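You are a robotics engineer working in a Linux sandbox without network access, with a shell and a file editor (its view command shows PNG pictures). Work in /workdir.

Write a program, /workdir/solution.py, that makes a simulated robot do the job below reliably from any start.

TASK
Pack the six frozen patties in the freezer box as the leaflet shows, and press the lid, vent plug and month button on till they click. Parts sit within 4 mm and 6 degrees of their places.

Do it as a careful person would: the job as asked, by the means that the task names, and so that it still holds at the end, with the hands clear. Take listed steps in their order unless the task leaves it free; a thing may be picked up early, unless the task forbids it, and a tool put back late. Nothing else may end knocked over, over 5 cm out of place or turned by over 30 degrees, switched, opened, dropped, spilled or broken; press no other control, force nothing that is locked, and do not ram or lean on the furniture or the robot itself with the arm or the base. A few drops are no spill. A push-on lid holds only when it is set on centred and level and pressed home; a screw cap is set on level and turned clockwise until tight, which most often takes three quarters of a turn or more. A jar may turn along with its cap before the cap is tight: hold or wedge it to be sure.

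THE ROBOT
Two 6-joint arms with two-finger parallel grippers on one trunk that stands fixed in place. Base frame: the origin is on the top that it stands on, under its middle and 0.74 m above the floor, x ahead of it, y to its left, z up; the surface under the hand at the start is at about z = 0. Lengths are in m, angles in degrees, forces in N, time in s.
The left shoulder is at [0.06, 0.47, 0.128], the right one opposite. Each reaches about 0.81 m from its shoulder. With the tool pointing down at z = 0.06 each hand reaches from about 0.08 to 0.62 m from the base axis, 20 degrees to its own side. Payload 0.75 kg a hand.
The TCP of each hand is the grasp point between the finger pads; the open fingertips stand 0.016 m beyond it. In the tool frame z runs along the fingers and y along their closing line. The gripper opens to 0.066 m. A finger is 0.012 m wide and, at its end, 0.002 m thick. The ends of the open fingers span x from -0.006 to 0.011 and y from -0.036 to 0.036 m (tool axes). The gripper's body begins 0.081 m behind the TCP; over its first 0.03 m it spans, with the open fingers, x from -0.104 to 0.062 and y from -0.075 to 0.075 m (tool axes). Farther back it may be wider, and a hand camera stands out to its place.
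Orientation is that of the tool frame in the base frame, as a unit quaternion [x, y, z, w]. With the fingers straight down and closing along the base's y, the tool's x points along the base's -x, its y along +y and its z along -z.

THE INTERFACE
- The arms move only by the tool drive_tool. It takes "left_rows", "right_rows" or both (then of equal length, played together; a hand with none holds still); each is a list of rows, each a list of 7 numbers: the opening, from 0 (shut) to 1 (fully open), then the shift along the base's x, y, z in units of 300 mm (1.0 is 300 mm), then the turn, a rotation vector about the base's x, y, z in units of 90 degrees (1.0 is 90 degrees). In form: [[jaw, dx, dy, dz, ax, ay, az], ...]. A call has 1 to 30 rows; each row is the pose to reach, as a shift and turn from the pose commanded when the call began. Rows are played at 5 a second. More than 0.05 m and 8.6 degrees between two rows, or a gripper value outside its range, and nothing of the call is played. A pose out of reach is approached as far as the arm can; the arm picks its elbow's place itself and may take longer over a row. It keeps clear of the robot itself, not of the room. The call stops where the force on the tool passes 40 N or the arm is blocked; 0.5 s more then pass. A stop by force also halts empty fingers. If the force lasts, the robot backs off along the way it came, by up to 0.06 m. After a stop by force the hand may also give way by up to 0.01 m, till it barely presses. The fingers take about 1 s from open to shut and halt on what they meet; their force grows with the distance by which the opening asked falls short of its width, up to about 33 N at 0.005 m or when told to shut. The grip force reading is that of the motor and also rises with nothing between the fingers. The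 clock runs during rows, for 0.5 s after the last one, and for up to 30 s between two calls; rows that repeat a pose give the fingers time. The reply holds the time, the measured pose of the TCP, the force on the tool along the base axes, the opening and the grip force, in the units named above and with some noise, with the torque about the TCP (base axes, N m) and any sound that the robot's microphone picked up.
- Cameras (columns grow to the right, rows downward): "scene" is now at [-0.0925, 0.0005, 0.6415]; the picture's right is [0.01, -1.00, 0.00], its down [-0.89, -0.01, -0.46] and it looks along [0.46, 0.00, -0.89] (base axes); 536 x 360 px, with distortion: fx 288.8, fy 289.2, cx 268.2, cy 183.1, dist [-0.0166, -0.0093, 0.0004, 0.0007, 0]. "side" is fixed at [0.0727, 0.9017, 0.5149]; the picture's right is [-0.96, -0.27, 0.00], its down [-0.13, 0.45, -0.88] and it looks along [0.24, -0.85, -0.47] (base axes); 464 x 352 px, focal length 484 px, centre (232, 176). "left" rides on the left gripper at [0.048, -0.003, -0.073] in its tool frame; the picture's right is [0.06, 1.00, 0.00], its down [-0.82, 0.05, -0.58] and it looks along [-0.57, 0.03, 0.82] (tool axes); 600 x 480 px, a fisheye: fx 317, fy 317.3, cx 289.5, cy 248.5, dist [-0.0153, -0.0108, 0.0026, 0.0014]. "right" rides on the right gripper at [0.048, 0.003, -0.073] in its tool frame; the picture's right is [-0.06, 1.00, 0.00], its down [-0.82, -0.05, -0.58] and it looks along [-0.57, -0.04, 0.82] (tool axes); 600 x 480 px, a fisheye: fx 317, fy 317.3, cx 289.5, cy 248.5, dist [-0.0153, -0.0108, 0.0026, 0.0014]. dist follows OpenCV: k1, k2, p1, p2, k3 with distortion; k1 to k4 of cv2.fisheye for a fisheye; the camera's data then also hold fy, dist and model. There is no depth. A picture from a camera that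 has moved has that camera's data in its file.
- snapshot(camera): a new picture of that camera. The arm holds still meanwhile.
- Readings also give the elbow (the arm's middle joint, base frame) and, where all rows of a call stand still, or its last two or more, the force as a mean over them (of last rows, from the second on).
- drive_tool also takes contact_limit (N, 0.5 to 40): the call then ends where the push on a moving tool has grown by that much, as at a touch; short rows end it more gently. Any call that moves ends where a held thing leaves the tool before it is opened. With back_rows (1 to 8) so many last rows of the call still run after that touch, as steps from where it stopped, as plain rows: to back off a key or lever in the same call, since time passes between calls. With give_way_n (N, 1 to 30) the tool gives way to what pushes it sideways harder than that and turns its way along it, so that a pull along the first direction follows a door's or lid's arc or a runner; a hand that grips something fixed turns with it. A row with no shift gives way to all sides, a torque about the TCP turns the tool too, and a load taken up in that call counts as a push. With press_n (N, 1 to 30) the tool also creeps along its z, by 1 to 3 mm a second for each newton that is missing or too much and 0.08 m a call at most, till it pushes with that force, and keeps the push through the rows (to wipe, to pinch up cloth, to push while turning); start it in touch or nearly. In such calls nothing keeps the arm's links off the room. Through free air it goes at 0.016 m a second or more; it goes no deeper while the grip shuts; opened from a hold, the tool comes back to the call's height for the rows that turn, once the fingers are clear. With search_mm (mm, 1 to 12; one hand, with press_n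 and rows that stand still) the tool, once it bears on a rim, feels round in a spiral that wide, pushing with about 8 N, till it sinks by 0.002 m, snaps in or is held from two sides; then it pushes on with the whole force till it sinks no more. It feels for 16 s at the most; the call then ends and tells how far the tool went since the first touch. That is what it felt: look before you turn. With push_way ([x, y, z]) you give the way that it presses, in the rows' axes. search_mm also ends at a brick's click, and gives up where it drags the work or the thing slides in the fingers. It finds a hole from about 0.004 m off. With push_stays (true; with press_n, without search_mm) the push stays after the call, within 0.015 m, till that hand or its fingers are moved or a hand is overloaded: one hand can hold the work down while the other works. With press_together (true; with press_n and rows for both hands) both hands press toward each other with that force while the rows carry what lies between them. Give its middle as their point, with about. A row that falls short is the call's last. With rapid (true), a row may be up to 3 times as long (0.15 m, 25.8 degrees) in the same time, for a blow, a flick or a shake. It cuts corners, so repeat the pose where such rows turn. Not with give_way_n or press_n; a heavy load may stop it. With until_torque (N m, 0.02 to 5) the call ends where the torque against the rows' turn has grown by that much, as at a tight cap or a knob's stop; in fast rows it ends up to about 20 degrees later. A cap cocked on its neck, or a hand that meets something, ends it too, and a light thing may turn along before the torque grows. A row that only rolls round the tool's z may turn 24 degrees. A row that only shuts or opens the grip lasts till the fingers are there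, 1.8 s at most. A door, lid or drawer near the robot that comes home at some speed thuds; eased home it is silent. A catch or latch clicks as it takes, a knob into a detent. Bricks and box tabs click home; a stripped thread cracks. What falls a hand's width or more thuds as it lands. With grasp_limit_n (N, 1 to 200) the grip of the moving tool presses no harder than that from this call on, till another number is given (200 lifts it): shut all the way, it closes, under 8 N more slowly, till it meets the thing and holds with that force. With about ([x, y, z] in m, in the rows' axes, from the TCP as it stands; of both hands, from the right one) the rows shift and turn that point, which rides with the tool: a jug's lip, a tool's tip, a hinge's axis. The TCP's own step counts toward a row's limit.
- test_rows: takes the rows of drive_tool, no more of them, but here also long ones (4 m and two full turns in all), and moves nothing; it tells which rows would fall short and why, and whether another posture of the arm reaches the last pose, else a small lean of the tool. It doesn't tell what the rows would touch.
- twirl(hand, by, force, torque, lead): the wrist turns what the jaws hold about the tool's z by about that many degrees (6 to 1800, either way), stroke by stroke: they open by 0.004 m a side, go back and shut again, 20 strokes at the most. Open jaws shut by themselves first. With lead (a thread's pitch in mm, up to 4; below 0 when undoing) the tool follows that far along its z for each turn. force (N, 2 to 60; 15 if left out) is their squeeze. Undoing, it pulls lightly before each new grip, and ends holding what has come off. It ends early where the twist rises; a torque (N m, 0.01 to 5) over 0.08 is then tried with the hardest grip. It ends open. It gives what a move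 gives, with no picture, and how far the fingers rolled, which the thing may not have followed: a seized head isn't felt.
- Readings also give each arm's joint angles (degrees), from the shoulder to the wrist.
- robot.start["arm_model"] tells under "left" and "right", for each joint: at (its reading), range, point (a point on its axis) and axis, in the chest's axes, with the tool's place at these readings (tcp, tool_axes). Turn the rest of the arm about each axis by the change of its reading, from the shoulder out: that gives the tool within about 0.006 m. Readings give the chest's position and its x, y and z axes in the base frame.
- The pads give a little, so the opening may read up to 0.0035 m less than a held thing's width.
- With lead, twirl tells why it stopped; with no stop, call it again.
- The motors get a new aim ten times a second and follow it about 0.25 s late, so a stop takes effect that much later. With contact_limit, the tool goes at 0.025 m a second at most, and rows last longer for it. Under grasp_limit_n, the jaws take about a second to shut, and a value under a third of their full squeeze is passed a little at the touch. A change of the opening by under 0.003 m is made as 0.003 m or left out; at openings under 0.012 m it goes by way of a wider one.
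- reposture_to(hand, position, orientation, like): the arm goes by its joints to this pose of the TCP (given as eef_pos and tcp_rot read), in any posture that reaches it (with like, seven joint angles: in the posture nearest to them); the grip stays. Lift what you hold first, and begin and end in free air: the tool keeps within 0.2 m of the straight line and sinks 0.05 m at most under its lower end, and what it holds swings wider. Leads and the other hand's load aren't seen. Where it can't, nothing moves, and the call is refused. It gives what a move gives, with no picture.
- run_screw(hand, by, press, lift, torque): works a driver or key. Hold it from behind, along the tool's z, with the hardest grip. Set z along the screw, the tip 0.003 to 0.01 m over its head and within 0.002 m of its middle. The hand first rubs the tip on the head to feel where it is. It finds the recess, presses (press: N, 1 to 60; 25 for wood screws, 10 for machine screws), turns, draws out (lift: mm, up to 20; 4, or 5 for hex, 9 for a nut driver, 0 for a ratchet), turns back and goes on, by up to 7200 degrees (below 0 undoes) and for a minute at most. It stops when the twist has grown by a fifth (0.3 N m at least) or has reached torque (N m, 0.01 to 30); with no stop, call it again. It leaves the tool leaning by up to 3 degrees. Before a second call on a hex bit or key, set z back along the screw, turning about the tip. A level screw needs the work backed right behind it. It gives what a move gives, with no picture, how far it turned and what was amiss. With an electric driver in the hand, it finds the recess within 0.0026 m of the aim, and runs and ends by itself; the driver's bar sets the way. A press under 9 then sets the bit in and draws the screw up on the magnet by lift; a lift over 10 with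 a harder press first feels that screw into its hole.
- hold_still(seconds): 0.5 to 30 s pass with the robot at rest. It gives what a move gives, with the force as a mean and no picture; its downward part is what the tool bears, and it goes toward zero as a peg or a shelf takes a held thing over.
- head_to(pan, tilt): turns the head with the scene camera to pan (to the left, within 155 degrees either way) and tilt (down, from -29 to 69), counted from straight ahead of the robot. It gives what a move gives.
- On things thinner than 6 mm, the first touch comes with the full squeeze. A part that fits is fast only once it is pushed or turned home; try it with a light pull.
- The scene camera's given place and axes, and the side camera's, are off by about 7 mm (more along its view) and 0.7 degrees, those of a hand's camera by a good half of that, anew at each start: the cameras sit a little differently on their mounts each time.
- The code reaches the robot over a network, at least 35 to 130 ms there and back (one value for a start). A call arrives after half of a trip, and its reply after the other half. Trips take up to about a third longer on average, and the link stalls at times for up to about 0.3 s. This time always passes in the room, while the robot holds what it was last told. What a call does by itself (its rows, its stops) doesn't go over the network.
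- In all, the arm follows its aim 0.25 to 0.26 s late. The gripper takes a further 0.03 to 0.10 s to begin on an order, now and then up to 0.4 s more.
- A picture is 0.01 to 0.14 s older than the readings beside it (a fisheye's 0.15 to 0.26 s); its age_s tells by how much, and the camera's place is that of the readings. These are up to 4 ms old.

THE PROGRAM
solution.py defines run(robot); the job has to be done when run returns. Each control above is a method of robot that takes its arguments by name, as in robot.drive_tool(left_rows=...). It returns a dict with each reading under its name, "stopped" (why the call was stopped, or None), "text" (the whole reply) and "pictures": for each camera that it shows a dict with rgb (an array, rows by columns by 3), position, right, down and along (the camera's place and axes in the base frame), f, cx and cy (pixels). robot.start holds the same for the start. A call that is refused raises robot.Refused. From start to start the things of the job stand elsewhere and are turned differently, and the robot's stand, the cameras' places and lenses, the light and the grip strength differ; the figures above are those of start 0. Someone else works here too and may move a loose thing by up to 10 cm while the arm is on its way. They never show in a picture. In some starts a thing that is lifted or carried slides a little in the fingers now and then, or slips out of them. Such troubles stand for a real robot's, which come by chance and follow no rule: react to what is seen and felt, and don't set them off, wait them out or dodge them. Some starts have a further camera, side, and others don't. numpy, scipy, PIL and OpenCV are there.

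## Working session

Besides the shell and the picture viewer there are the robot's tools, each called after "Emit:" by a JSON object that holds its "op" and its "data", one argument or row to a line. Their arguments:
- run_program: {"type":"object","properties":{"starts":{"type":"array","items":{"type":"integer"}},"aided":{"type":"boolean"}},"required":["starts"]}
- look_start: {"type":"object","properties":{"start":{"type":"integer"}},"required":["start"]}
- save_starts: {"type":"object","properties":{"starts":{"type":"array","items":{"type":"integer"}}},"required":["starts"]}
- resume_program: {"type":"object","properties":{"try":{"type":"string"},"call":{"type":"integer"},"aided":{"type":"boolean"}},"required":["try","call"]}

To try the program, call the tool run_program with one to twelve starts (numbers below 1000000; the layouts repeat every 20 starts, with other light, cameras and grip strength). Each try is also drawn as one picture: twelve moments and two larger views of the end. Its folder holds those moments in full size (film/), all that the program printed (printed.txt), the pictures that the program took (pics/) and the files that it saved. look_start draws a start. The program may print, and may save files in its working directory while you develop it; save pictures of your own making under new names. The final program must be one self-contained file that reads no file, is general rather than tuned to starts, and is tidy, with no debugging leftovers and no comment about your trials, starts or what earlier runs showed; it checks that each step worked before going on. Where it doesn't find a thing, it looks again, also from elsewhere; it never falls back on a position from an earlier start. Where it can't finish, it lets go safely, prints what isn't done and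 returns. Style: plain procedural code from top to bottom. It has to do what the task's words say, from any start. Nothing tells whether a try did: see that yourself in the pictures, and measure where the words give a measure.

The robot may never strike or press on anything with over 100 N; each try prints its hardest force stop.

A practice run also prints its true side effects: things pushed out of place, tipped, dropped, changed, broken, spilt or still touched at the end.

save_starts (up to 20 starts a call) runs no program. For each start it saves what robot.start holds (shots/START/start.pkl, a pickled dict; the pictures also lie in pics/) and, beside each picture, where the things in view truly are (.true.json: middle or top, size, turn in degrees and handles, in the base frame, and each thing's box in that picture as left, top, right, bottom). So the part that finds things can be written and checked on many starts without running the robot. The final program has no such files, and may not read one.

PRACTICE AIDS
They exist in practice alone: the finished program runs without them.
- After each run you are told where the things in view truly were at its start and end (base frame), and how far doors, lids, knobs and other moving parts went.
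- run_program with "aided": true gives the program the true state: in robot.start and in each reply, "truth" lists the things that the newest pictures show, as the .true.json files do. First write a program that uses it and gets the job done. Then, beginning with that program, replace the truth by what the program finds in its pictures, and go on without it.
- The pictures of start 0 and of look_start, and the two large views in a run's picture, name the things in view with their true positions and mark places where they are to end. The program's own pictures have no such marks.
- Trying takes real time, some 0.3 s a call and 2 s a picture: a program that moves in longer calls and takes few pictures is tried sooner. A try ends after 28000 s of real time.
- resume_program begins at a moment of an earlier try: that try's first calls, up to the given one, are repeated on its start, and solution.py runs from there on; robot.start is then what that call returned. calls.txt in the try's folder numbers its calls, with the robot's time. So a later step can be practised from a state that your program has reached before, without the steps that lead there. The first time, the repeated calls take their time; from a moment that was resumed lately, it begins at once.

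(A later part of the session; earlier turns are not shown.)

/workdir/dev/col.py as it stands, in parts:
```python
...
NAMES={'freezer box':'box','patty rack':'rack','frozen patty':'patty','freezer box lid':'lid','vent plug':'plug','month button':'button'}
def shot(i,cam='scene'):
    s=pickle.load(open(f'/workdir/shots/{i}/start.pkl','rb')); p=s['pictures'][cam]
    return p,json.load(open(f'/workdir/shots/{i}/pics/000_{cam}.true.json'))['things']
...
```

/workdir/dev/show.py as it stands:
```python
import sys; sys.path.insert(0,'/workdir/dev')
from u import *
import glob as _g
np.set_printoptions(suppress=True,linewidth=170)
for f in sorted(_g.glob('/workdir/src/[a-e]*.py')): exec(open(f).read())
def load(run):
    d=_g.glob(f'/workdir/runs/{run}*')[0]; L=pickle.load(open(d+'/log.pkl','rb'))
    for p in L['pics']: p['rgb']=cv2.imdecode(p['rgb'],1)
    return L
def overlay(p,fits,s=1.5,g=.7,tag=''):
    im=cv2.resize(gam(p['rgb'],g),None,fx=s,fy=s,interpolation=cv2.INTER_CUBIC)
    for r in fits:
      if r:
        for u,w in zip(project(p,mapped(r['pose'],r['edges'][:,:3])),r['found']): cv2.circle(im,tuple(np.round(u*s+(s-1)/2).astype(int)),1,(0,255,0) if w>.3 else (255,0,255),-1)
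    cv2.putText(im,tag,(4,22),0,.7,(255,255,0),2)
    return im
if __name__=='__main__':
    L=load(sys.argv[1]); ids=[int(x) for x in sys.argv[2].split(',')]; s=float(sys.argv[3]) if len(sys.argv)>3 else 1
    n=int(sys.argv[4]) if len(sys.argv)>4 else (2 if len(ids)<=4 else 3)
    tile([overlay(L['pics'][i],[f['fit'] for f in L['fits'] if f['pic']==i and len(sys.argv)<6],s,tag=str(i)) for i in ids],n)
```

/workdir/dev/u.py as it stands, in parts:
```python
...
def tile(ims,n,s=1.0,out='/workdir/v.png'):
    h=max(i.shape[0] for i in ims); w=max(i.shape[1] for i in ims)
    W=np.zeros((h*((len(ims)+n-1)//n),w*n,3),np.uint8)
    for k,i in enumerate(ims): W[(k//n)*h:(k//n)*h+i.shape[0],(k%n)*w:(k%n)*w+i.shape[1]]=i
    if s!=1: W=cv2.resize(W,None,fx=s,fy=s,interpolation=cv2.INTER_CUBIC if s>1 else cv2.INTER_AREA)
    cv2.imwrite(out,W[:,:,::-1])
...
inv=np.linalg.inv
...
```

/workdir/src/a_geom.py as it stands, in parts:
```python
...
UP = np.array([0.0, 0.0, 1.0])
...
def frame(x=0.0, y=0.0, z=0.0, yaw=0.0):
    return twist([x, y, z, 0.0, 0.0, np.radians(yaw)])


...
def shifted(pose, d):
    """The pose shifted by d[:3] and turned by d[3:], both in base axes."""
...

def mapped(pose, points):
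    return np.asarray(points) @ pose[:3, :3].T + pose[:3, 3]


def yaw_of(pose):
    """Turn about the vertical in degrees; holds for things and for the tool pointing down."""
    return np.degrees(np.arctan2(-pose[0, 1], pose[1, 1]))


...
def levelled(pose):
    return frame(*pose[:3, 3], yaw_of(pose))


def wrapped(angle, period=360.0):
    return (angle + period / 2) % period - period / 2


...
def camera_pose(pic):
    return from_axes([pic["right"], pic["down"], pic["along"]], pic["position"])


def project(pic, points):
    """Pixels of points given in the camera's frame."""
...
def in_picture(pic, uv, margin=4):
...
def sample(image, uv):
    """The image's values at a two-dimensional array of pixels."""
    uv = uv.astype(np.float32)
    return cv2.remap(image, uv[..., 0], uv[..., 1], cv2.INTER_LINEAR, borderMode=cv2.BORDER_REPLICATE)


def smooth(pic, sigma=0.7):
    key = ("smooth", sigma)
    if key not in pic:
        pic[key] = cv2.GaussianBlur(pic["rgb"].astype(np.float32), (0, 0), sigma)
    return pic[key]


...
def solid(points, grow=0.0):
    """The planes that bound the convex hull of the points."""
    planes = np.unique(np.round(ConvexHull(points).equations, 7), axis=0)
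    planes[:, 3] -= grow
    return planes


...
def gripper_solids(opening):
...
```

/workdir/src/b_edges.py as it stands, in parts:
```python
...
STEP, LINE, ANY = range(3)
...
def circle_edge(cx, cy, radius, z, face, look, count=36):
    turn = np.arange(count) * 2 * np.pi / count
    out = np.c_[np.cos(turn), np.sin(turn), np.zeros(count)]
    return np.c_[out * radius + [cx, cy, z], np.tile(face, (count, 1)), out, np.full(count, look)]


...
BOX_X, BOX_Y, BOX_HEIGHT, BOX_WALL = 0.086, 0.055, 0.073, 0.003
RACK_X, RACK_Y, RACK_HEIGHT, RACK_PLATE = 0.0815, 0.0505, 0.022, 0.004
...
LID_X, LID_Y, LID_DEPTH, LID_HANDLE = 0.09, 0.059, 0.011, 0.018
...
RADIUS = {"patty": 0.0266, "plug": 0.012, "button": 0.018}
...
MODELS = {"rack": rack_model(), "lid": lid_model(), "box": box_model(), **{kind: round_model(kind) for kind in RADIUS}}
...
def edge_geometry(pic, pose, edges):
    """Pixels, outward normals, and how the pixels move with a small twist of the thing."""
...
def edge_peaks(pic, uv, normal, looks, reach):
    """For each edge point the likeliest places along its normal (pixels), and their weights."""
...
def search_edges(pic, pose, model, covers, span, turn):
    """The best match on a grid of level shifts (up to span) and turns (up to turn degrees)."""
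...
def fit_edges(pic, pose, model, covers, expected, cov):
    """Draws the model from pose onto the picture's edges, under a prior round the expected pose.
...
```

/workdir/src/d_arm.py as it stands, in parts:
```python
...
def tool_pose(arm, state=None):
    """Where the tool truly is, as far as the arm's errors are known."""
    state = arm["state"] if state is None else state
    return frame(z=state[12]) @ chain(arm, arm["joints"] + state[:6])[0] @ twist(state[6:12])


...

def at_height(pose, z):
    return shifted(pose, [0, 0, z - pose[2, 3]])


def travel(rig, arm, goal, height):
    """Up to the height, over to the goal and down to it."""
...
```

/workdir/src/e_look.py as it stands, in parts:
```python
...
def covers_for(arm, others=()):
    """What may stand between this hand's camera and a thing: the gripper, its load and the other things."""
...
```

View /workdir/v.png

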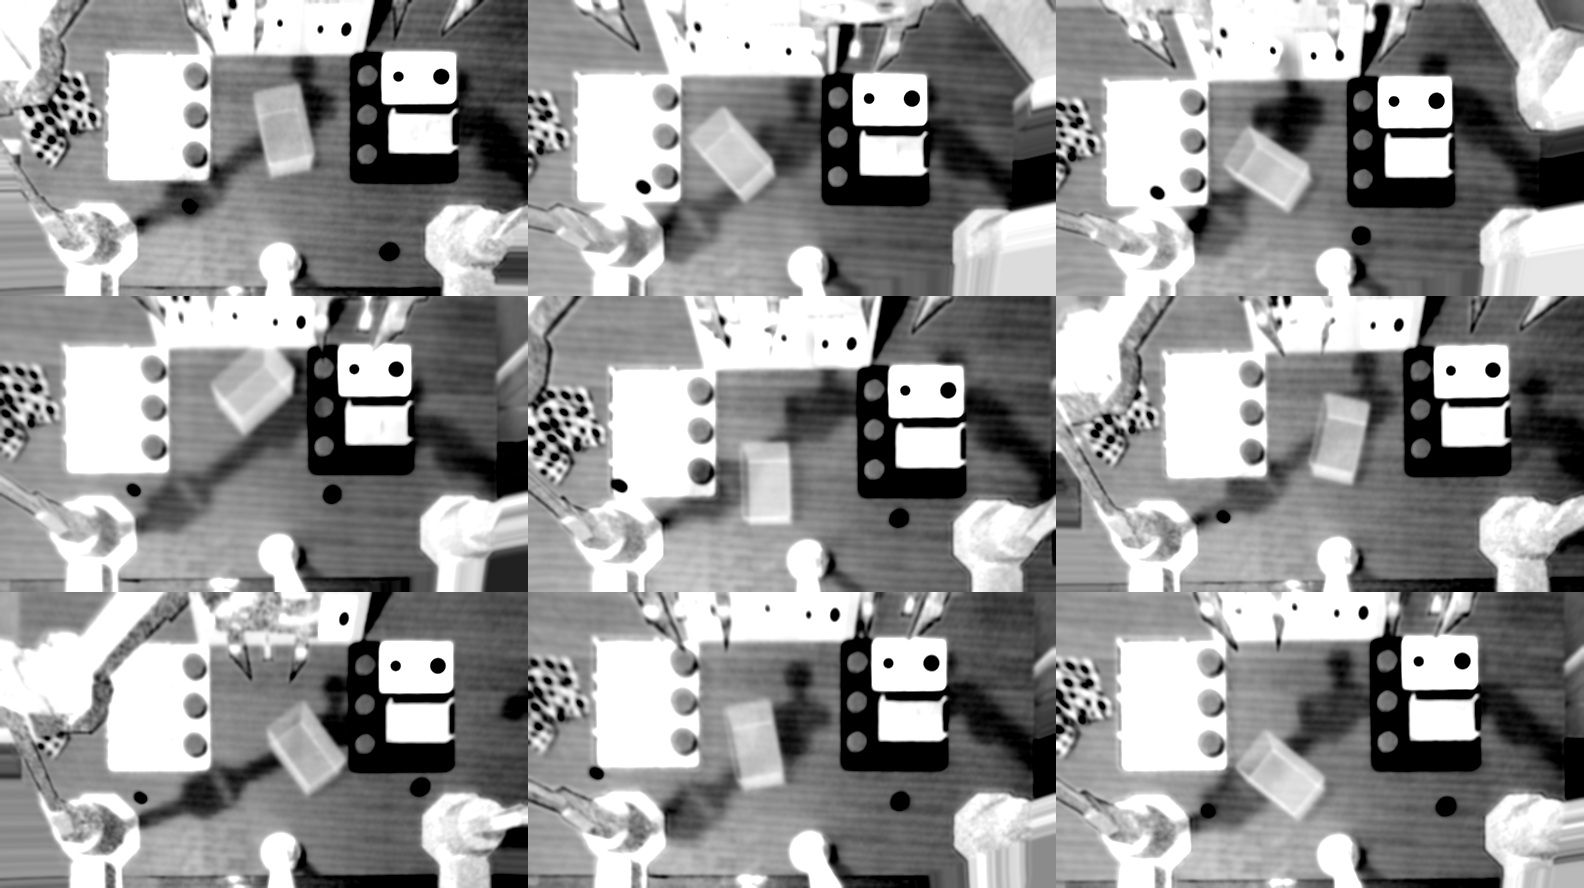

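```bash
cd /workdir; cat > src/c_find.py <<'E'
# ---------------------------------------------------------------- finding things by colour in the head's picture

CELL = 0.0025
GRID = np.stack(np.meshgrid(np.arange(-0.1, 0.68, CELL), np.arange(-0.72, 0.72, CELL), [0.0], indexing="ij"), -1)[:, :, 0]
# Lowest and highest redness, blueness and lightness against the table's wood, and how soft these bounds are.
TINTS = {"box": ([-0.16, 0.04, -0.45], [-0.02, 0.2, 0.35], 0.02),
         "rack": ([-0.35, 0.15, -0.25], [-0.1, 0.5, 1.2], 0.03),
         "patty": ([0.03, -0.02, -0.35], [0.35, 0.25, 0.8], 0.03),
         "lid": ([-1.6, 0.4, -1.1], [-0.5, 1.1, 0.3], 0.08),
         "plug": ([0.6, -0.5, -2.2], [2.2, 0.4, -0.1], 0.1),
         "button": ([-0.2, -3.0, -0.5], [0.35, -0.8, 0.8], 0.1)}
HALF_SIZE = {"box": (BOX_X, BOX_Y), "rack": (RACK_X, RACK_Y), "lid": (LID_X, LID_Y)}


def tints_at(pic, height):
    """The picture laid flat at this height, as redness, blueness and lightness against the table's wood."""
    uv = project(pic, mapped(inv(camera_pose(pic)), GRID + height * UP))
    red, green, blue = np.log(sample(smooth(pic), uv) + 6).transpose(2, 0, 1)
    tints, shown = np.dstack([red - green, blue - green, green]), in_picture(pic, uv, 0)
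    wood = shown & (abs(GRID[..., 0] - 0.22) < 0.2) & (abs(GRID[..., 1]) < 0.2)
    return np.where(shown[..., None], tints - np.median(tints[wood], axis=0), 0)


def likeness(tints, kind):
    low, high, soft = TINTS[kind]
    inside = np.minimum(tints - low, high - tints) / (soft * np.array([1, 1, 4]))
    return np.clip(0.5 + 0.5 * inside.min(-1), 0, 1).astype(np.float32)


def outside(kind, pose, points):
    """How far points lie outside the footprint of a thing; below zero inside."""
    local = mapped(inv(levelled(pose)), points)[..., :2]
    if kind in RADIUS:
        return norm(local, axis=-1) - RADIUS[kind]
    beyond = abs(local) - HALF_SIZE[kind]
    return norm(np.maximum(beyond, 0), axis=-1) + np.minimum(beyond.max(-1), 0)


def band_mean(image, kind, yaw, inner, outer):
    """At each place, the image's mean over a band round the outline of a thing that stands there."""
    steps = np.arange(-48, 49) * CELL
    depth = outside(kind, frame(yaw=yaw), np.stack(np.meshgrid(steps, steps, [0.0], indexing="ij"), -1)[:, :, 0])
    band = ((depth >= inner) & (depth < outer)).astype(np.float32)
    return cv2.filter2D(image, -1, band / band.sum())


def sightings(pic, kind, height, allowed, count):
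    """The best places, with their scores, where the thing's colour fills its outline and ends there."""
    tints = tints_at(pic, height)
    own = likeness(tints, kind)
    foreign = np.max([likeness(tints, other) for other in (kind, "rack", "lid")], axis=0)
    yaws = [0.0] if kind in RADIUS else np.arange(-90.0, 90.0, 6.0)
    scores = np.array([band_mean(own, kind, yaw, -0.025, -0.002) * (1 - band_mean(foreign, kind, yaw, 0.005, 0.013))
                       for yaw in yaws])
    score, found = scores.max(0) * allowed, []
    for _ in range(count):
        peak = np.unravel_index(cv2.GaussianBlur(score, (0, 0), 1.5).argmax(), score.shape)
        pose = frame(*GRID[peak][:2], height, yaws[scores[:, peak[0], peak[1]].argmax()])
        found.append((score[peak], pose))
        score = score * (outside(kind, pose, GRID) > 0.02)
    return found


def sight_box(pic, allowed, filled):
    """The patch that the clear box and its filling make, and the box's outline round it."""
    tints = tints_at(pic, BOX_HEIGHT / 2)
    own = np.max([likeness(tints, kind) for kind in (("box", "rack", "patty") if filled else ("box",))], axis=0)
    score = (cv2.GaussianBlur(own, (0, 0), 0.035 / CELL) - 0.8 * cv2.GaussianBlur(own, (0, 0), 0.09 / CELL)) * allowed
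    back = inv(camera_pose(pic))
    pose = back @ frame(*GRID[np.unravel_index(score.argmax(), score.shape)][:2], BOX_HEIGHT)
    pose = search_edges(pic, pose, MODELS["box"], [], 0.025, 90)
    fit = fit_edges(pic, pose, MODELS["box"], [], pose, np.diag([0.008, 0.008, 0.004, 0.01, 0.01, 0.1]) ** 2)
    return (fit["share"], at_height(levelled(inv(back) @ fit["pose"]), BOX_HEIGHT)) if fit else (0.0, None)
E
cat > dev/det.py <<'E'
from col import *
import time
H={'rack':.008,'lid':.016,'patty':.012,'plug':.009,'button':.009}
N={'rack':3,'lid':1,'patty':6,'plug':1,'button':1}
reach=np.minimum(*[np.hypot(GRID[...,0]-.06,GRID[...,1]-s*.47) for s in (1,-1)])
base=(reach<.58)&(reach>.1)&(GRID[...,0]>-.06)
for i in range(int(sys.argv[1]),int(sys.argv[2])):
    p,T=shot(i); out='%2d'%i; allowed=base.copy(); t0=time.time()
    def err(k,P):
        c=[t for t in T if NAMES.get(t['name'])==k]
        if not c: return 999,0
        t=min(c,key=lambda t:norm(P[:2,3]-t['centre'][:2])); return 1e3*norm(P[:2,3]-t['centre'][:2]),wrapped(yaw_of(P)-t['yaw'],180)
    for k in ('lid','rack','patty','plug','button'):
        S=sightings(p,k,H[k],allowed,N[k]+1); tr=[(s,P) for s,P in S if err(k,P)[0]<25]; fa=[(s,P) for s,P in S if err(k,P)[0]>=25]
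        out+=' | %s %d %.2f/%.2f e%2.0f'%(k,len(tr),min([s for s,_ in tr]+[9]),max([s for s,_ in fa]+[0]),max([err(k,P)[0] for _,P in tr]+[0]))
        if k not in RADIUS: out+=' y%.0f'%max([abs(err(k,P)[1]) for _,P in tr]+[0])
        if fa and fa[0][0]>.4: out+=' @%s'%np.round(fa[0][1][:2,3],2)
        if k=='lid': allowed&=outside(k,S[0][1],GRID)>0
    s,P=sight_box(p,allowed,False); out+=' | box %.2f e%.0f y%.0f'%(s,*err('box',P))
    print(out,'%.1fs'%(time.time()-t0))
E
python3 - <<'E'
import re
p='/workdir/src/d_arm.py'; s=open(p).read()
blk='def at_height(pose, z):\n    return shifted(pose, [0, 0, z - pose[2, 3]])\n\n\n'
s=s.replace(blk,''); open(p,'w').write(s)
p='/workdir/src/a_geom.py'; s=open(p).read()
s=s.replace('def mapped(pose, points):',blk+'def mapped(pose, points):'); open(p,'w').write(s)
E
nproc; (python3 dev/det.py 0 20 > /tmp/a & python3 dev/det.py 20 40 > /tmp/b; wait); cat /tmp/a /tmp/b
```

```text
2
 0 | lid 1 0.92/0.31 e10 y0 | rack 3 0.86/0.32 e 9 y0 | patty 6 1.00/0.39 e 3 | plug 1 1.00/0.78 e 3 @[0.39 0.64] | button 1 1.00/0.00 e 2 | box 0.66 e7 y0 2.9s
 1 | lid 1 0.92/0.32 e13 y0 | rack 3 0.93/0.48 e19 y0 @[0.56 0.2 ] | patty 6 0.87/0.37 e23 | plug 1 1.00/0.81 e13 @[0.37 0.68] | button 1 1.00/0.00 e10 | box 0.58 e23 y-0 2.9s
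 2 | lid 1 0.92/0.32 e12 y0 | rack 3 0.91/0.53 e20 y0 @[0.55 0.21] | patty 6 0.98/0.45 e20 @[0.37 0.72] | plug 1 1.00/0.71 e17 @[ 0.48 -0.14] | button 1 1.00/0.00 e11 | box 0.56 e12 y-1 2.9s
 3 | lid 1 0.92/0.30 e17 y0 | rack 3 0.87/0.52 e13 y0 @[0.54 0.3 ] | patty 6 0.80/0.42 e11 @[0.37 0.72] | plug 1 1.00/0.76 e 7 @[ 0.17 -0.29] | button 1 1.00/0.00 e12 | box 0.69 e3 y-1 2.9s
 4 | lid 1 0.88/0.31 e 8 y0 | rack 3 0.90/0.37 e23 y0 | patty 4 1.00/0.99 e25 @[0.41 0.33] | plug 1 1.00/0.69 e20 @[ 0.42 -0.16] | button 1 1.00/0.00 e13 | box 0.56 e23 y-1 2.9s
 5 | lid 1 0.92/0.32 e17 y0 | rack 3 0.93/0.49 e15 y0 @[0.6  0.29] | patty 6 0.73/0.40 e19 | plug 1 1.00/0.66 e12 @[0.45 0.72] | button 1 1.00/0.00 e10 | box 0.72 e12 y-0 2.9s
 6 | lid 1 0.91/0.31 e 5 y0 | rack 3 0.93/0.54 e11 y0 @[0.56 0.2 ] | patty 6 0.93/0.42 e17 @[0.25 0.65] | plug 1 0.90/0.70 e18 @[ 0.49 -0.15] | button 1 1.00/0.00 e 4 | box 0.70 e16 y-0 2.9s
 7 | lid 1 0.90/0.30 e22 y0 | rack 3 0.90/0.33 e16 y0 | patty 6 1.00/0.43 e15 @[0.41 0.55] | plug 1 1.00/0.72 e 4 @[ 0.52 -0.18] | button 1 1.00/0.00 e10 | box 0.55 e9 y2 2.9s
 8 | lid 1 0.91/0.31 e21 y0 | rack 3 0.66/0.34 e17 y0 | patty 6 0.97/0.27 e19 | plug 1 1.00/0.68 e15 @[ 0.53 -0.23] | button 1 1.00/0.00 e13 | box 0.62 e15 y0 2.9s
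 9 | lid 1 0.93/0.31 e23 y0 | rack 2 0.92/0.93 e23 y0 @[0.41 0.5 ] | patty 6 0.96/0.43 e20 @[0.23 0.72] | plug 1 1.00/0.65 e19 @[ 0.35 -0.04] | button 1 1.00/0.00 e15 | box 0.64 e12 y-0 2.8s
10 | lid 1 0.91/0.30 e15 y0 | rack 3 0.92/0.62 e13 y0 @[0.55 0.2 ] | patty 6 1.00/0.46 e14 @[0.23 0.66] | plug 1 0.99/0.73 e13 @[ 0.47 -0.14] | button 1 1.00/0.00 e10 | box 0.62 e10 y-0 2.8s
11 | lid 1 0.91/0.31 e 6 y0 | rack 3 0.92/0.41 e 9 y0 @[0.56 0.2 ] | patty 6 0.94/0.39 e12 | plug 1 1.00/0.74 e 3 @[0.38 0.72] | button 1 1.00/0.00 e 9 | box 0.76 e3 y1 2.9s
12 | lid 1 0.88/0.31 e11 y0 | rack 3 0.82/0.38 e18 y0 | patty 6 0.88/0.43 e19 @[0.27 0.66] | plug 1 1.00/0.71 e11 @[ 0.54 -0.18] | button 1 1.00/0.00 e 4 | box 0.67 e9 y2 2.9s
13 | lid 1 0.85/0.29 e20 y0 | rack 3 0.89/0.39 e18 y0 | patty 6 0.94/0.44 e19 @[0.41 0.66] | plug 1 0.99/0.62 e10 @[ 0.4  -0.15] | button 1 1.00/0.00 e15 | box 0.64 e17 y1 2.9s
14 | lid 1 0.91/0.32 e20 y0 | rack 1 0.95/0.95 e17 y0 @[0.36 0.38] | patty 2 1.00/1.00 e23 @[ 0.51 -0.22] | plug 1 1.00/0.64 e20 @[ 0.55 -0.19] | button 1 1.00/0.02 e11 | box 0.55 e17 y1 2.9s
15 | lid 1 0.84/0.27 e14 y0 | rack 3 0.81/0.51 e14 y0 @[0.59 0.26] | patty 6 0.97/0.50 e11 @[0.35 0.72] | plug 1 1.00/0.74 e 6 @[ 0.53 -0.13] | button 1 1.00/0.00 e11 | box 0.49 e13 y-1 2.9s
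16 | lid 1 0.91/0.32 e17 y0 | rack 3 0.93/0.33 e15 y0 | patty 6 0.97/0.38 e21 | plug 1 1.00/0.65 e 1 @[ 0.55 -0.25] | button 1 1.00/0.01 e10 | box 0.58 e13 y-0 3.0s
17 | lid 1 0.87/0.30 e10 y0 | rack 3 0.88/0.47 e21 y0 @[0.6  0.29] | patty 5 0.96/0.95 e21 @[0.5  0.34] | plug 1 1.00/0.65 e16 @[ 0.41 -0.16] | button 1 0.99/0.00 e 7 | box 0.51 e17 y-1 2.9s
18 | lid 1 0.91/0.32 e13 y0 | rack 3 0.92/0.59 e14 y0 @[0.54 0.2 ] | patty 6 0.99/0.47 e11 @[0.22 0.66] | plug 1 0.91/0.73 e13 @[ 0.47 -0.14] | button 1 0.98/0.01 e 7 | box 0.63 e6 y1 3.0s
19 | lid 1 0.89/0.31 e 4 y0 | rack 3 0.85/0.38 e 6 y0 | patty 6 0.73/0.44 e 9 @[0.35 0.72] | plug 1 1.00/0.66 e 7 @[ 0.42 -0.09] | button 1 1.00/0.00 e 7 | box 0.52 e11 y1 3.0s
20 | lid 1 0.91/0.32 e 8 y0 | rack 3 0.92/0.33 e 6 y0 | patty 6 1.00/0.42 e 4 @[0.29 0.58] | plug 1 1.00/0.69 e 5 @[ 0.52 -0.2 ] | button 1 1.00/0.00 e 5 | box 0.65 e8 y-0 2.9s
21 | lid 1 0.91/0.31 e20 y0 | rack 3 0.92/0.50 e19 y0 @[0.57 0.21] | patty 6 0.99/0.36 e25 | plug 1 0.99/0.68 e13 @[ 0.5  -0.15] | button 1 1.00/0.00 e13 | box 0.57 e22 y0 2.8s
22 | lid 1 0.93/0.31 e 5 y0 | rack 3 0.92/0.57 e14 y0 @[0.56 0.22] | patty 6 1.00/0.38 e 7 | plug 1 1.00/0.69 e 9 @[ 0.47 -0.15] | button 1 1.00/0.00 e 3 | box 0.50 e5 y0 2.8s
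23 | lid 1 0.93/0.32 e 2 y0 | rack 3 0.89/0.53 e 5 y0 @[0.58 0.33] | patty 6 0.95/0.41 e 8 @[0.36 0.72] | plug 1 1.00/0.75 e 4 @[ 0.19 -0.3 ] | button 1 0.99/0.01 e 7 | box 0.67 e6 y0 2.9s
24 | lid 1 0.90/0.30 e15 y0 | rack 3 0.90/0.42 e14 y0 @[0.58 0.24] | patty 6 0.98/0.50 e10 @[0.34 0.72] | plug 1 1.00/0.73 e11 @[ 0.52 -0.14] | button 1 0.99/0.00 e11 | box 0.55 e3 y1 2.9s
25 | lid 1 0.92/0.31 e23 y0 | rack 3 0.88/0.48 e20 y0 @[0.57 0.29] | patty 6 0.38/0.39 e19 | plug 1 1.00/0.64 e15 @[ 0.4  -0.05] | button 1 1.00/0.00 e16 | box 0.68 e7 y0 2.8s
26 | lid 1 0.91/0.31 e 8 y0 | rack 3 0.93/0.58 e 8 y0 @[0.55 0.2 ] | patty 6 0.98/0.39 e 6 | plug 1 0.94/0.69 e10 @[ 0.47 -0.14] | button 1 1.00/0.00 e 4 | box 0.67 e6 y0 2.9s
27 | lid 1 0.91/0.32 e 3 y0 | rack 2 0.70/0.43 e 5 y0 @[0.46 0.33] | patty 6 0.99/0.33 e14 | plug 1 1.00/0.81 e 4 @[0.41 0.62] | button 1 1.00/0.02 e 1 | box 0.63 e9 y1 2.9s
28 | lid 1 0.91/0.30 e12 y0 | rack 3 0.83/0.33 e16 y0 | patty 6 0.99/0.39 e 9 | plug 1 1.00/0.69 e12 @[ 0.52 -0.19] | button 1 1.00/0.00 e 7 | box 0.54 e10 y1 2.9s
29 | lid 1 0.93/0.32 e11 y0 | rack 3 0.93/0.52 e 9 y0 @[0.57 0.34] | patty 6 0.98/0.40 e 7 @[0.37 0.72] | plug 1 0.99/0.60 e 4 @[ 0.2  -0.04] | button 1 1.00/0.00 e 3 | box 0.59 e7 y-0 2.8s
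30 | lid 1 0.93/0.32 e15 y0 | rack 3 0.92/0.53 e13 y0 @[0.54 0.2 ] | patty 6 0.88/0.38 e12 | plug 1 0.99/0.65 e 6 @[ 0.47 -0.13] | button 1 1.00/0.00 e12 | box 0.59 e11 y0 2.8s
31 | lid 0 9.00/0.81 e 0 y0 @[ 0.45 -0.24] | rack 2 0.92/0.74 e20 y0 @[ 0.32 -0.25] | patty 5 0.99/1.00 e23 @[ 0.46 -0.11] | plug 1 1.00/0.74 e14 @[ 0.51 -0.13] | button 0 9.00/1.00 e 0 @[ 0.11 -0.25] | box 0.73 e14 y-0 2.9s
32 | lid 1 0.87/0.31 e23 y0 | rack 3 0.67/0.42 e21 y0 @[0.55 0.18] | patty 6 0.95/0.40 e18 @[0.26 0.63] | plug 1 1.00/0.67 e16 @[ 0.51 -0.19] | button 1 1.00/0.00 e16 | box 0.65 e11 y-0 2.9s
33 | lid 1 0.87/0.28 e10 y0 | rack 3 0.86/0.52 e13 y0 @[0.59 0.25] | patty 6 0.95/0.42 e 5 @[0.27 0.68] | plug 1 1.00/0.71 e 7 @[0.4  0.72] | button 1 1.00/0.00 e 2 | box 0.55 e4 y0 2.9s
34 | lid 1 0.91/0.30 e 9 y0 | rack 3 0.75/0.30 e 9 y0 | patty 6 0.98/0.47 e 7 @[0.28 0.58] | plug 1 1.00/0.67 e10 @[ 0.53 -0.19] | button 1 0.99/0.00 e11 | box 0.56 e7 y-1 2.9s
35 | lid 1 0.91/0.31 e 7 y0 | rack 3 0.93/0.46 e 7 y0 @[0.59 0.26] | patty 6 0.95/0.41 e11 @[0.35 0.72] | plug 1 1.00/0.67 e 3 @[ 0.54 -0.15] | button 1 1.00/0.00 e 4 | box 0.52 e9 y-2 3.0s
36 | lid 1 0.88/0.30 e21 y0 | rack 3 0.83/0.32 e17 y0 | patty 6 0.97/0.44 e10 @[0.29 0.6 ] | plug 0 9.00/0.74 e 0 @[ 0.52 -0.19] | button 1 1.00/0.00 e12 | box 0.59 e5 y-1 3.0s
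37 | lid 1 0.89/0.30 e 5 y0 | rack 3 0.87/0.39 e10 y0 | patty 6 0.97/0.53 e14 @[0.36 0.72] | plug 1 0.99/0.80 e11 @[0.41 0.72] | button 1 1.00/0.00 e 8 | box 0.43 e15 y-0 2.9s
38 | lid 1 0.91/0.31 e14 y0 | rack 3 0.92/0.58 e16 y0 @[0.54 0.21] | patty 6 0.99/0.46 e19 @[0.36 0.61] | plug 1 0.89/0.70 e13 @[ 0.47 -0.13] | button 1 0.99/0.00 e 9 | box 0.61 e15 y1 2.9s
39 | lid 1 0.91/0.31 e 3 y0 | rack 3 0.85/0.42 e 5 y0 @[0.59 0.26] | patty 6 0.79/0.44 e 9 @[0.34 0.72] | plug 1 1.00/0.64 e 2 @[ 0.42 -0.09] | button 1 1.00/0.00 e 6 | box 0.46 e11 y2 2.9s
```

```bash
cd /workdir; cut -c1-200 runs/008_start0/printed.txt | grep -v '^left_\|^right_\|^chest\|^head\|^time_s' | sed -n '/===== lid/,$p' | grep -v "^  down" | head -90
```

```text
===== lid right
  [89] locate lid share 1.00 n 185 pose [ 476.  -352.9   16.4] yaw -90.5 moved [-4.  -1.9  3.4 -0.5] true [0.48, -0.351] z [0.004, 0.033] yaw -90.0 tilt 0 0.2s
  [90] locate lid share 1.00 n 128 pose [ 475.9 -352.8   16.4] yaw -90.5 moved [-0.1  0.1  0.  -0. ] true [0.48, -0.351] z [0.004, 0.033] yaw -90.0 tilt 0 0.1s
grasp miss [ 0.9 -0.6  0.5  0.2  0.1  2.6]
lid opening 0.0155 12.7
grip0 [  -9.     0.1   17.4   -1.7   -1.6 1576.3]
  [91] held lid share 1.00 n 87 change [-0.   0.1  0.1 -0.1 -0.3 -0.2]
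grip1 [  -9.1    0.1   17.5   -6.2   -4.  1572.4]
  [92] held lid share 1.00 n 86 change [-0.1 -0.1 -0.  -0.   0.   0.1]
  [92] locate box share 0.62 n 89 pose [194.9  10.4  72.9] yaw 3.2 moved [ 0.2 -0.3 -0.1  0.1] true [0.2, 0.01] z [0.0, 0.073] yaw 4.0 tilt 0 0.1s
  [93] held lid share 1.00 n 86 change [-0.  -0.   0.  -0.   0.1 -0. ]
  [93] locate box share 0.60 n 81 pose [197.9  10.7  73. ] yaw 3.3 moved [3.  0.3 0.2 0.2] true [0.2, 0.01] z [0.0, 0.073] yaw 4.0 tilt 0 0.0s
  [94] held lid share 1.00 n 86 change [-0.  -0.  -0.  -0.   0.1 -0. ]
  [94] locate box NOT FOUND 0.0s
  [95] held lid share 1.00 n 86 change [ 0.   0.   0.   0.  -0.1  0. ]
  [95] locate box share 0.96 n 45 pose [195.1  14.8  73. ] yaw 3.4 moved [-2.8  4.1 -0.   0. ] true [0.2, 0.01] z [0.0, 0.073] yaw 4.0 tilt 0 0.0s
  [96] held lid share 1.00 n 86 change [-0.   0.   0.   0.   0.1  0. ]
  [96] locate box share 0.71 n 90 pose [195.   10.3  72.9] yaw 3.2 moved [-0.  -4.5 -0.1 -0.2] true [0.2, 0.01] z [0.0, 0.073] yaw 4.0 tilt 0 0.0s
settled 0.0005200695406976037
  [97] held lid share 1.00 n 86 change [ 0.  0. -0.  0. -0. -0.]
settled 0.0001345999809279668
right joints allow a turn about the tool's z of: [190.0, -150.0]
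heard: snap
placed z 0.07686556482747478 0.07587673702670371
opened to 0.0297
  [100] locate lid share 1.00 n 172 pose [195.1  12.6  76.8] yaw 3.6 moved [ 0.2 -0.3 -0.1 -0.2] true [0.201, 0.012] z [0.065, 0.094] yaw 4.0 tilt 0 0.0s
===== plug left
  [101] locate plug share 1.00 n 60 pose [146.  233.2  -4. ] yaw -84.0 moved [-6.  -1.8 -6.  -0. ] true [0.152, 0.235] z [0.0, 0.015] yaw -84.0 tilt 0 0.0s
  [102] locate plug share 1.00 n 60 pose [146.1 233.2  -3.8] yaw -84.0 moved [ 0.1 -0.1  0.2 -0. ] true [0.152, 0.235] z [0.0, 0.015] yaw -84.0 tilt 0 0.0s
grasp miss [ 0.4 -0.5 -1.8  1.7  1.7 -6.6]
plug opening 0.0228 15.6
grip0 [   2.3    0.1   20.8    3.     0.5 -103.8]
  [103] held plug share 1.00 n 40 change [-0.5 -0.  -1.1  0.   0.5 -0. ]
grip1 [   1.8    0.1   19.8    2.9    8.8 -103.9]
  [104] held plug share 0.97 n 40 change [ 0.2 -0.  -0.3  0.   0.3 -0. ]
  [104] locate lid share 1.00 n 123 pose [194.7   9.4  77.3] yaw 3.1 moved [-0.4 -3.2  0.5 -0.5] true [0.201, 0.012] z [0.065, 0.094] yaw 4.0 tilt 0 0.1s
  [105] held plug share 0.97 n 40 change [ 0.   0.  -0.1 -0.1  0.1 -0. ]
  [105] locate lid share 1.00 n 106 pose [194.7   9.5  77.4] yaw 3.1 moved [-0.   0.1  0.2  0. ] true [0.201, 0.012] z [0.065, 0.094] yaw 4.0 tilt 0 0.0s
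settled 0.000517645053357916
  [106] held plug share 0.97 n 40 change [ 0.1  0.  -0.2 -0.1  0.1 -0. ]
  [106] locate lid share 1.00 n 88 pose [194.7   9.6  77.5] yaw 3.1 moved [-0.   0.1  0.1  0. ] true [0.201, 0.012] z [0.065, 0.094] yaw 4.0 tilt 0 0.0s
settled 0.0004991270160632701
left joints allow a turn about the tool's z of: [160.0, -180.0]
placed z 0.07576484463367514 0.07754558569697916
opened to 0.0353
  [109] locate plug share 0.93 n 55 pose [139.7   5.1  77.6] yaw -80.7 moved [-1.2  2.5  1.8  0. ] true [0.147, 0.006] z [0.078, 0.097] yaw -83.0 tilt 12 0.0s
===== button right
  [110] locate button share 0.83 n 60 pose [  29.5 -273.    -3.6] yaw 132.0 moved [-7.5  5.  -5.6 -0. ] true [0.037, -0.278] z [0.0, 0.015] yaw 132.0 tilt 0 0.0s
  [111] locate button share 0.85 n 60 pose [  29.6 -273.5   -2.2] yaw 132.0 moved [ 0.2 -0.5  1.4 -0. ] true [0.037, -0.278] z [0.0, 0.015] yaw 132.0 tilt 0 0.0s
grasp miss [  0.3  -0.2  -1.7   5.3  -0.7 -24.8]
button opening 0.0347 16.0
grip0 [   2.8   -4.6   20.7    2.7    1.9 -711. ]
  [112] held button NOT FOUND
grip1 [   2.8   -4.6   20.7    2.7    1.9 -711. ]
  [113] held button NOT FOUND
  [113] locate lid share 0.94 n 133 pose [195.4  12.3  76.7] yaw 3.7 moved [ 0.7  2.7 -0.9  0.6] true [0.2, 0.011] z [0.065, 0.094] yaw 4.0 tilt 0 0.1s
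  [114] held button NOT FOUND
  [114] locate lid share 0.92 n 132 pose [195.4  12.2  76.8] yaw 3.7 moved [-0.  -0.1  0.2 -0. ] true [0.2, 0.011] z [0.065, 0.094] yaw 4.0 tilt 0 0.1s
settled 0.00042083586927792773
  [115] held button NOT FOUND
  [115] locate lid share 0.92 n 124 pose [195.4  12.2  76.9] yaw 3.7 moved [-0.   0.   0.1  0. ] true [0.2, 0.011] z [0.065, 0.094] yaw 4.0 tilt 0 0.0s
settled 0.0005668995672649657
right joints allow a turn about the tool's z of: [190.0, -150.0]
placed z 0.07328483722614598 0.07690057714675078
opened to 0.0479
  [118] locate button share 0.87 n 45 pose [250.4  17.8  76.8] yaw 134.6 moved [ 1.5 -2.3  3.5 -0. ] true [0.254, 0.016] z [0.079, 0.093] yaw 130.0 tilt 0 0.0s
left state [-0.15 -0.3   0.39  1.11  0.78  0.39 -0.44 -0.03 -0.09 -0.43 -0.33 -0.58  0.27]
right state [ 0.27  0.3  -0.16 -1.47  1.24 -0.78  0.86 -0.3  -1.59 -0.32 -0.91 -1.17  1.33]
```

```bash
cd /workdir; cat > dev/t3.py <<'E'
from col import *
p,T=shot(36); tile([p['rgb']],1,1.5)
E
cd dev; python3 t3.py; cp ../v.png ../v2.png
```

```text
(no output)
```

View /workdir/v2.png

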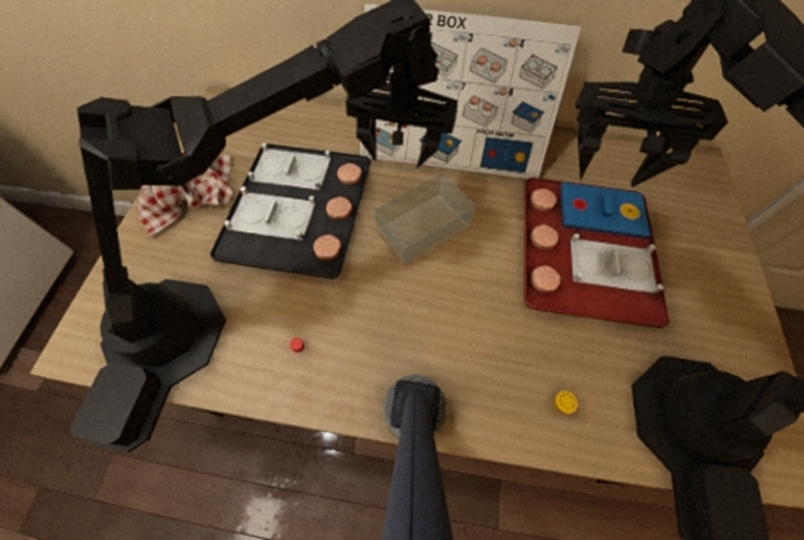

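```bash
cd /workdir; cat > dev/crop.py <<'E'
from show import *
# crop.py RUN ids halfsize scale cols [x]: crops round the first fit of each picture
L=load(sys.argv[1]); ids=[int(x) for x in sys.argv[2].split(',')]; h=int(sys.argv[3]); s=float(sys.argv[4]); ims=[]
for i in ids:
    p=L['pics'][i]; fs=[f['fit'] for f in L['fits'] if f['pic']==i and f['fit']]
    c=project(p,fs[0]['pose'][:3,3]) if fs else np.array([300,240]); 
    if len(sys.argv)>6 and 'c' in sys.argv[6]: c=np.array([300,240])
    im=overlay(p,[] if len(sys.argv)>6 and 'x' in sys.argv[6] else fs,s,.8); x,y=np.clip(c,h,[600-h,480-h]).astype(int)
    im=im[int((y-h)*s):int((y+h)*s),int((x-h)*s):int((x+h)*s)].copy(); cv2.putText(im,str(i),(4,22),0,.7,(255,255,0),2); ims.append(im)
tile(ims,int(sys.argv[5]))
E
python3 dev/crop.py 008 102,103,106,109,111,112,118,21,26 100 2.6 3 x
```

```text
(no output)
```

View /workdir/v.png

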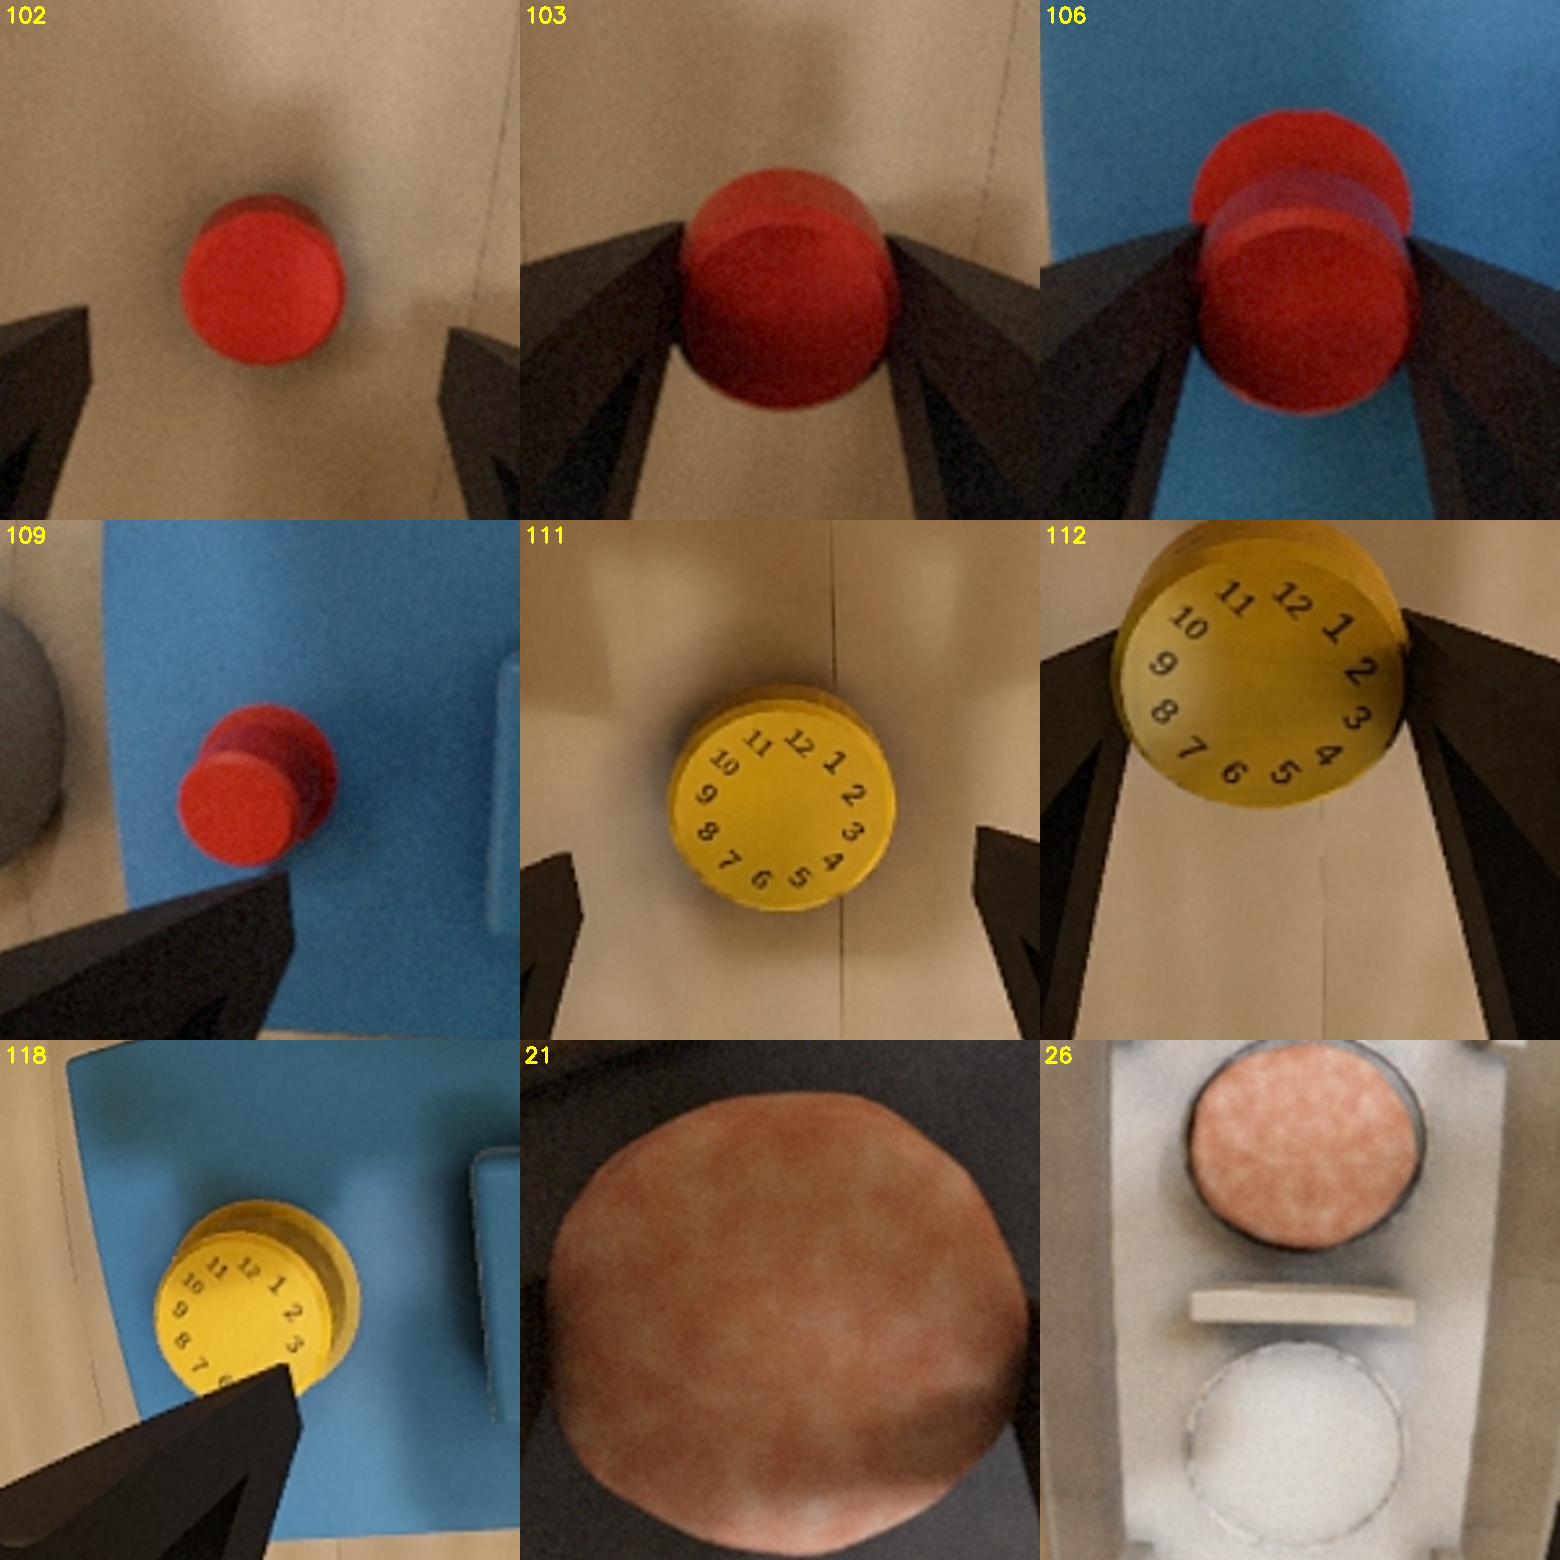

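```bash
cd /workdir; cat > dev/rd.py <<'E'
from show import *
from scipy.optimize import least_squares
L=load('008')
LOOKS=np.vstack([LOOKS,[1.0,-1.0,0,STEP,1,1,.3,.6],[0,1.0,-1.0,STEP,1,1,.25,.6]])
def outline(pic,pose,kind,look,R,h,Rs,z0,covers):
    m={'edges':np.vstack([circle_edge(0,0,R,h,UP,look,90),circle_edge(0,0,Rs,z0,-UP,look,90)]),'solids':[solid([[r*np.cos(a),r*np.sin(a),z] for a in np.arange(32)*np.pi/16 for r,z in((R,h),(Rs,z0))])]}
    return m
for kind,look,ids,P in (('plug',9,(101,102,103,104,106),[(.012,.0145,.012,0),(.012,.013,.012,0),(.012,.013,.0115,0),(.012,.0125,.0115,0),(.0118,.013,.0115,0)]),
                   ('button',10,(110,111,112,113,115,118),[(.018,.0145,.018,0),(.018,.013,.018,0),(.018,.013,.0175,0),(.0178,.013,.0175,0)]),
                   ('patty',8,(19,20,21,27,28,29,46,47,48,73,74,75,53,80),[(.0266,.016,.0266,0),(.0266,.014,.0266,.002),(.0266,.013,.0266,.003),(.0266,.012,.0266,.003)])):
  for q in P:
    out=''
    for i in ids:
        f=[f for f in L['fits'] if f['pic']==i and kind in f['what']][0]; pic=L['pics'][i]; b=pickle.loads(f['before'])
        m=outline(pic,None,kind,look,*q,[])
        if 'held' in f['what']:
            arm=b; tool=inv(arm['mount']); ex=tool@arm['grip']; cov=[(tool,gripper_solids(arm['opening']))]; ref=arm['mount']
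        else:
            arm=b[0]; ex=f['fit']['pose']; cov=covers_for(arm); ref=tool_pose(arm)@arm['mount']
        ex=search_edges(pic,ex,m,cov,.006,0)
        r=fit_edges(pic,ex,m,cov,ex,np.diag([.003,.003,.005,.003,.003,.003])**2)
        r=fit_edges(pic,r['pose'],m,cov,ex,np.diag([.003,.003,.01,.003,.003,.003])**2)
        uv,n,_=edge_geometry(pic,r['pose'],r['edges']); pl,w=edge_peaks(pic,uv,n,LOOKS[r['edges'][:,9].astype(int)],3); res=pl[:,0][w[:,0]>.3]
        T=ref@r['pose']
        out+=' | %d %.2f %.2f %s'%(i,r['share'],np.sqrt(np.mean(res**2)),'%.1f %.1f %.1f'%tuple(T[:3,3]*1e3) if kind!='patty' else '%.1f'%(T[2,3]*1e3))
    print(kind,np.array(q)*1e3,out)
E
python3 dev/rd.py
```

```text
Traceback (most recent call last):
  File "/workdir/dev/rd.py", line 20, in <module>
    ex=search_edges(pic,ex,m,cov,.006,0)
  File "<string>", line 175, in search_edges
  File "<string>", line 125, in edges_in_view
IndexError: index 9 is out of bounds for axis 0 with size 9
```

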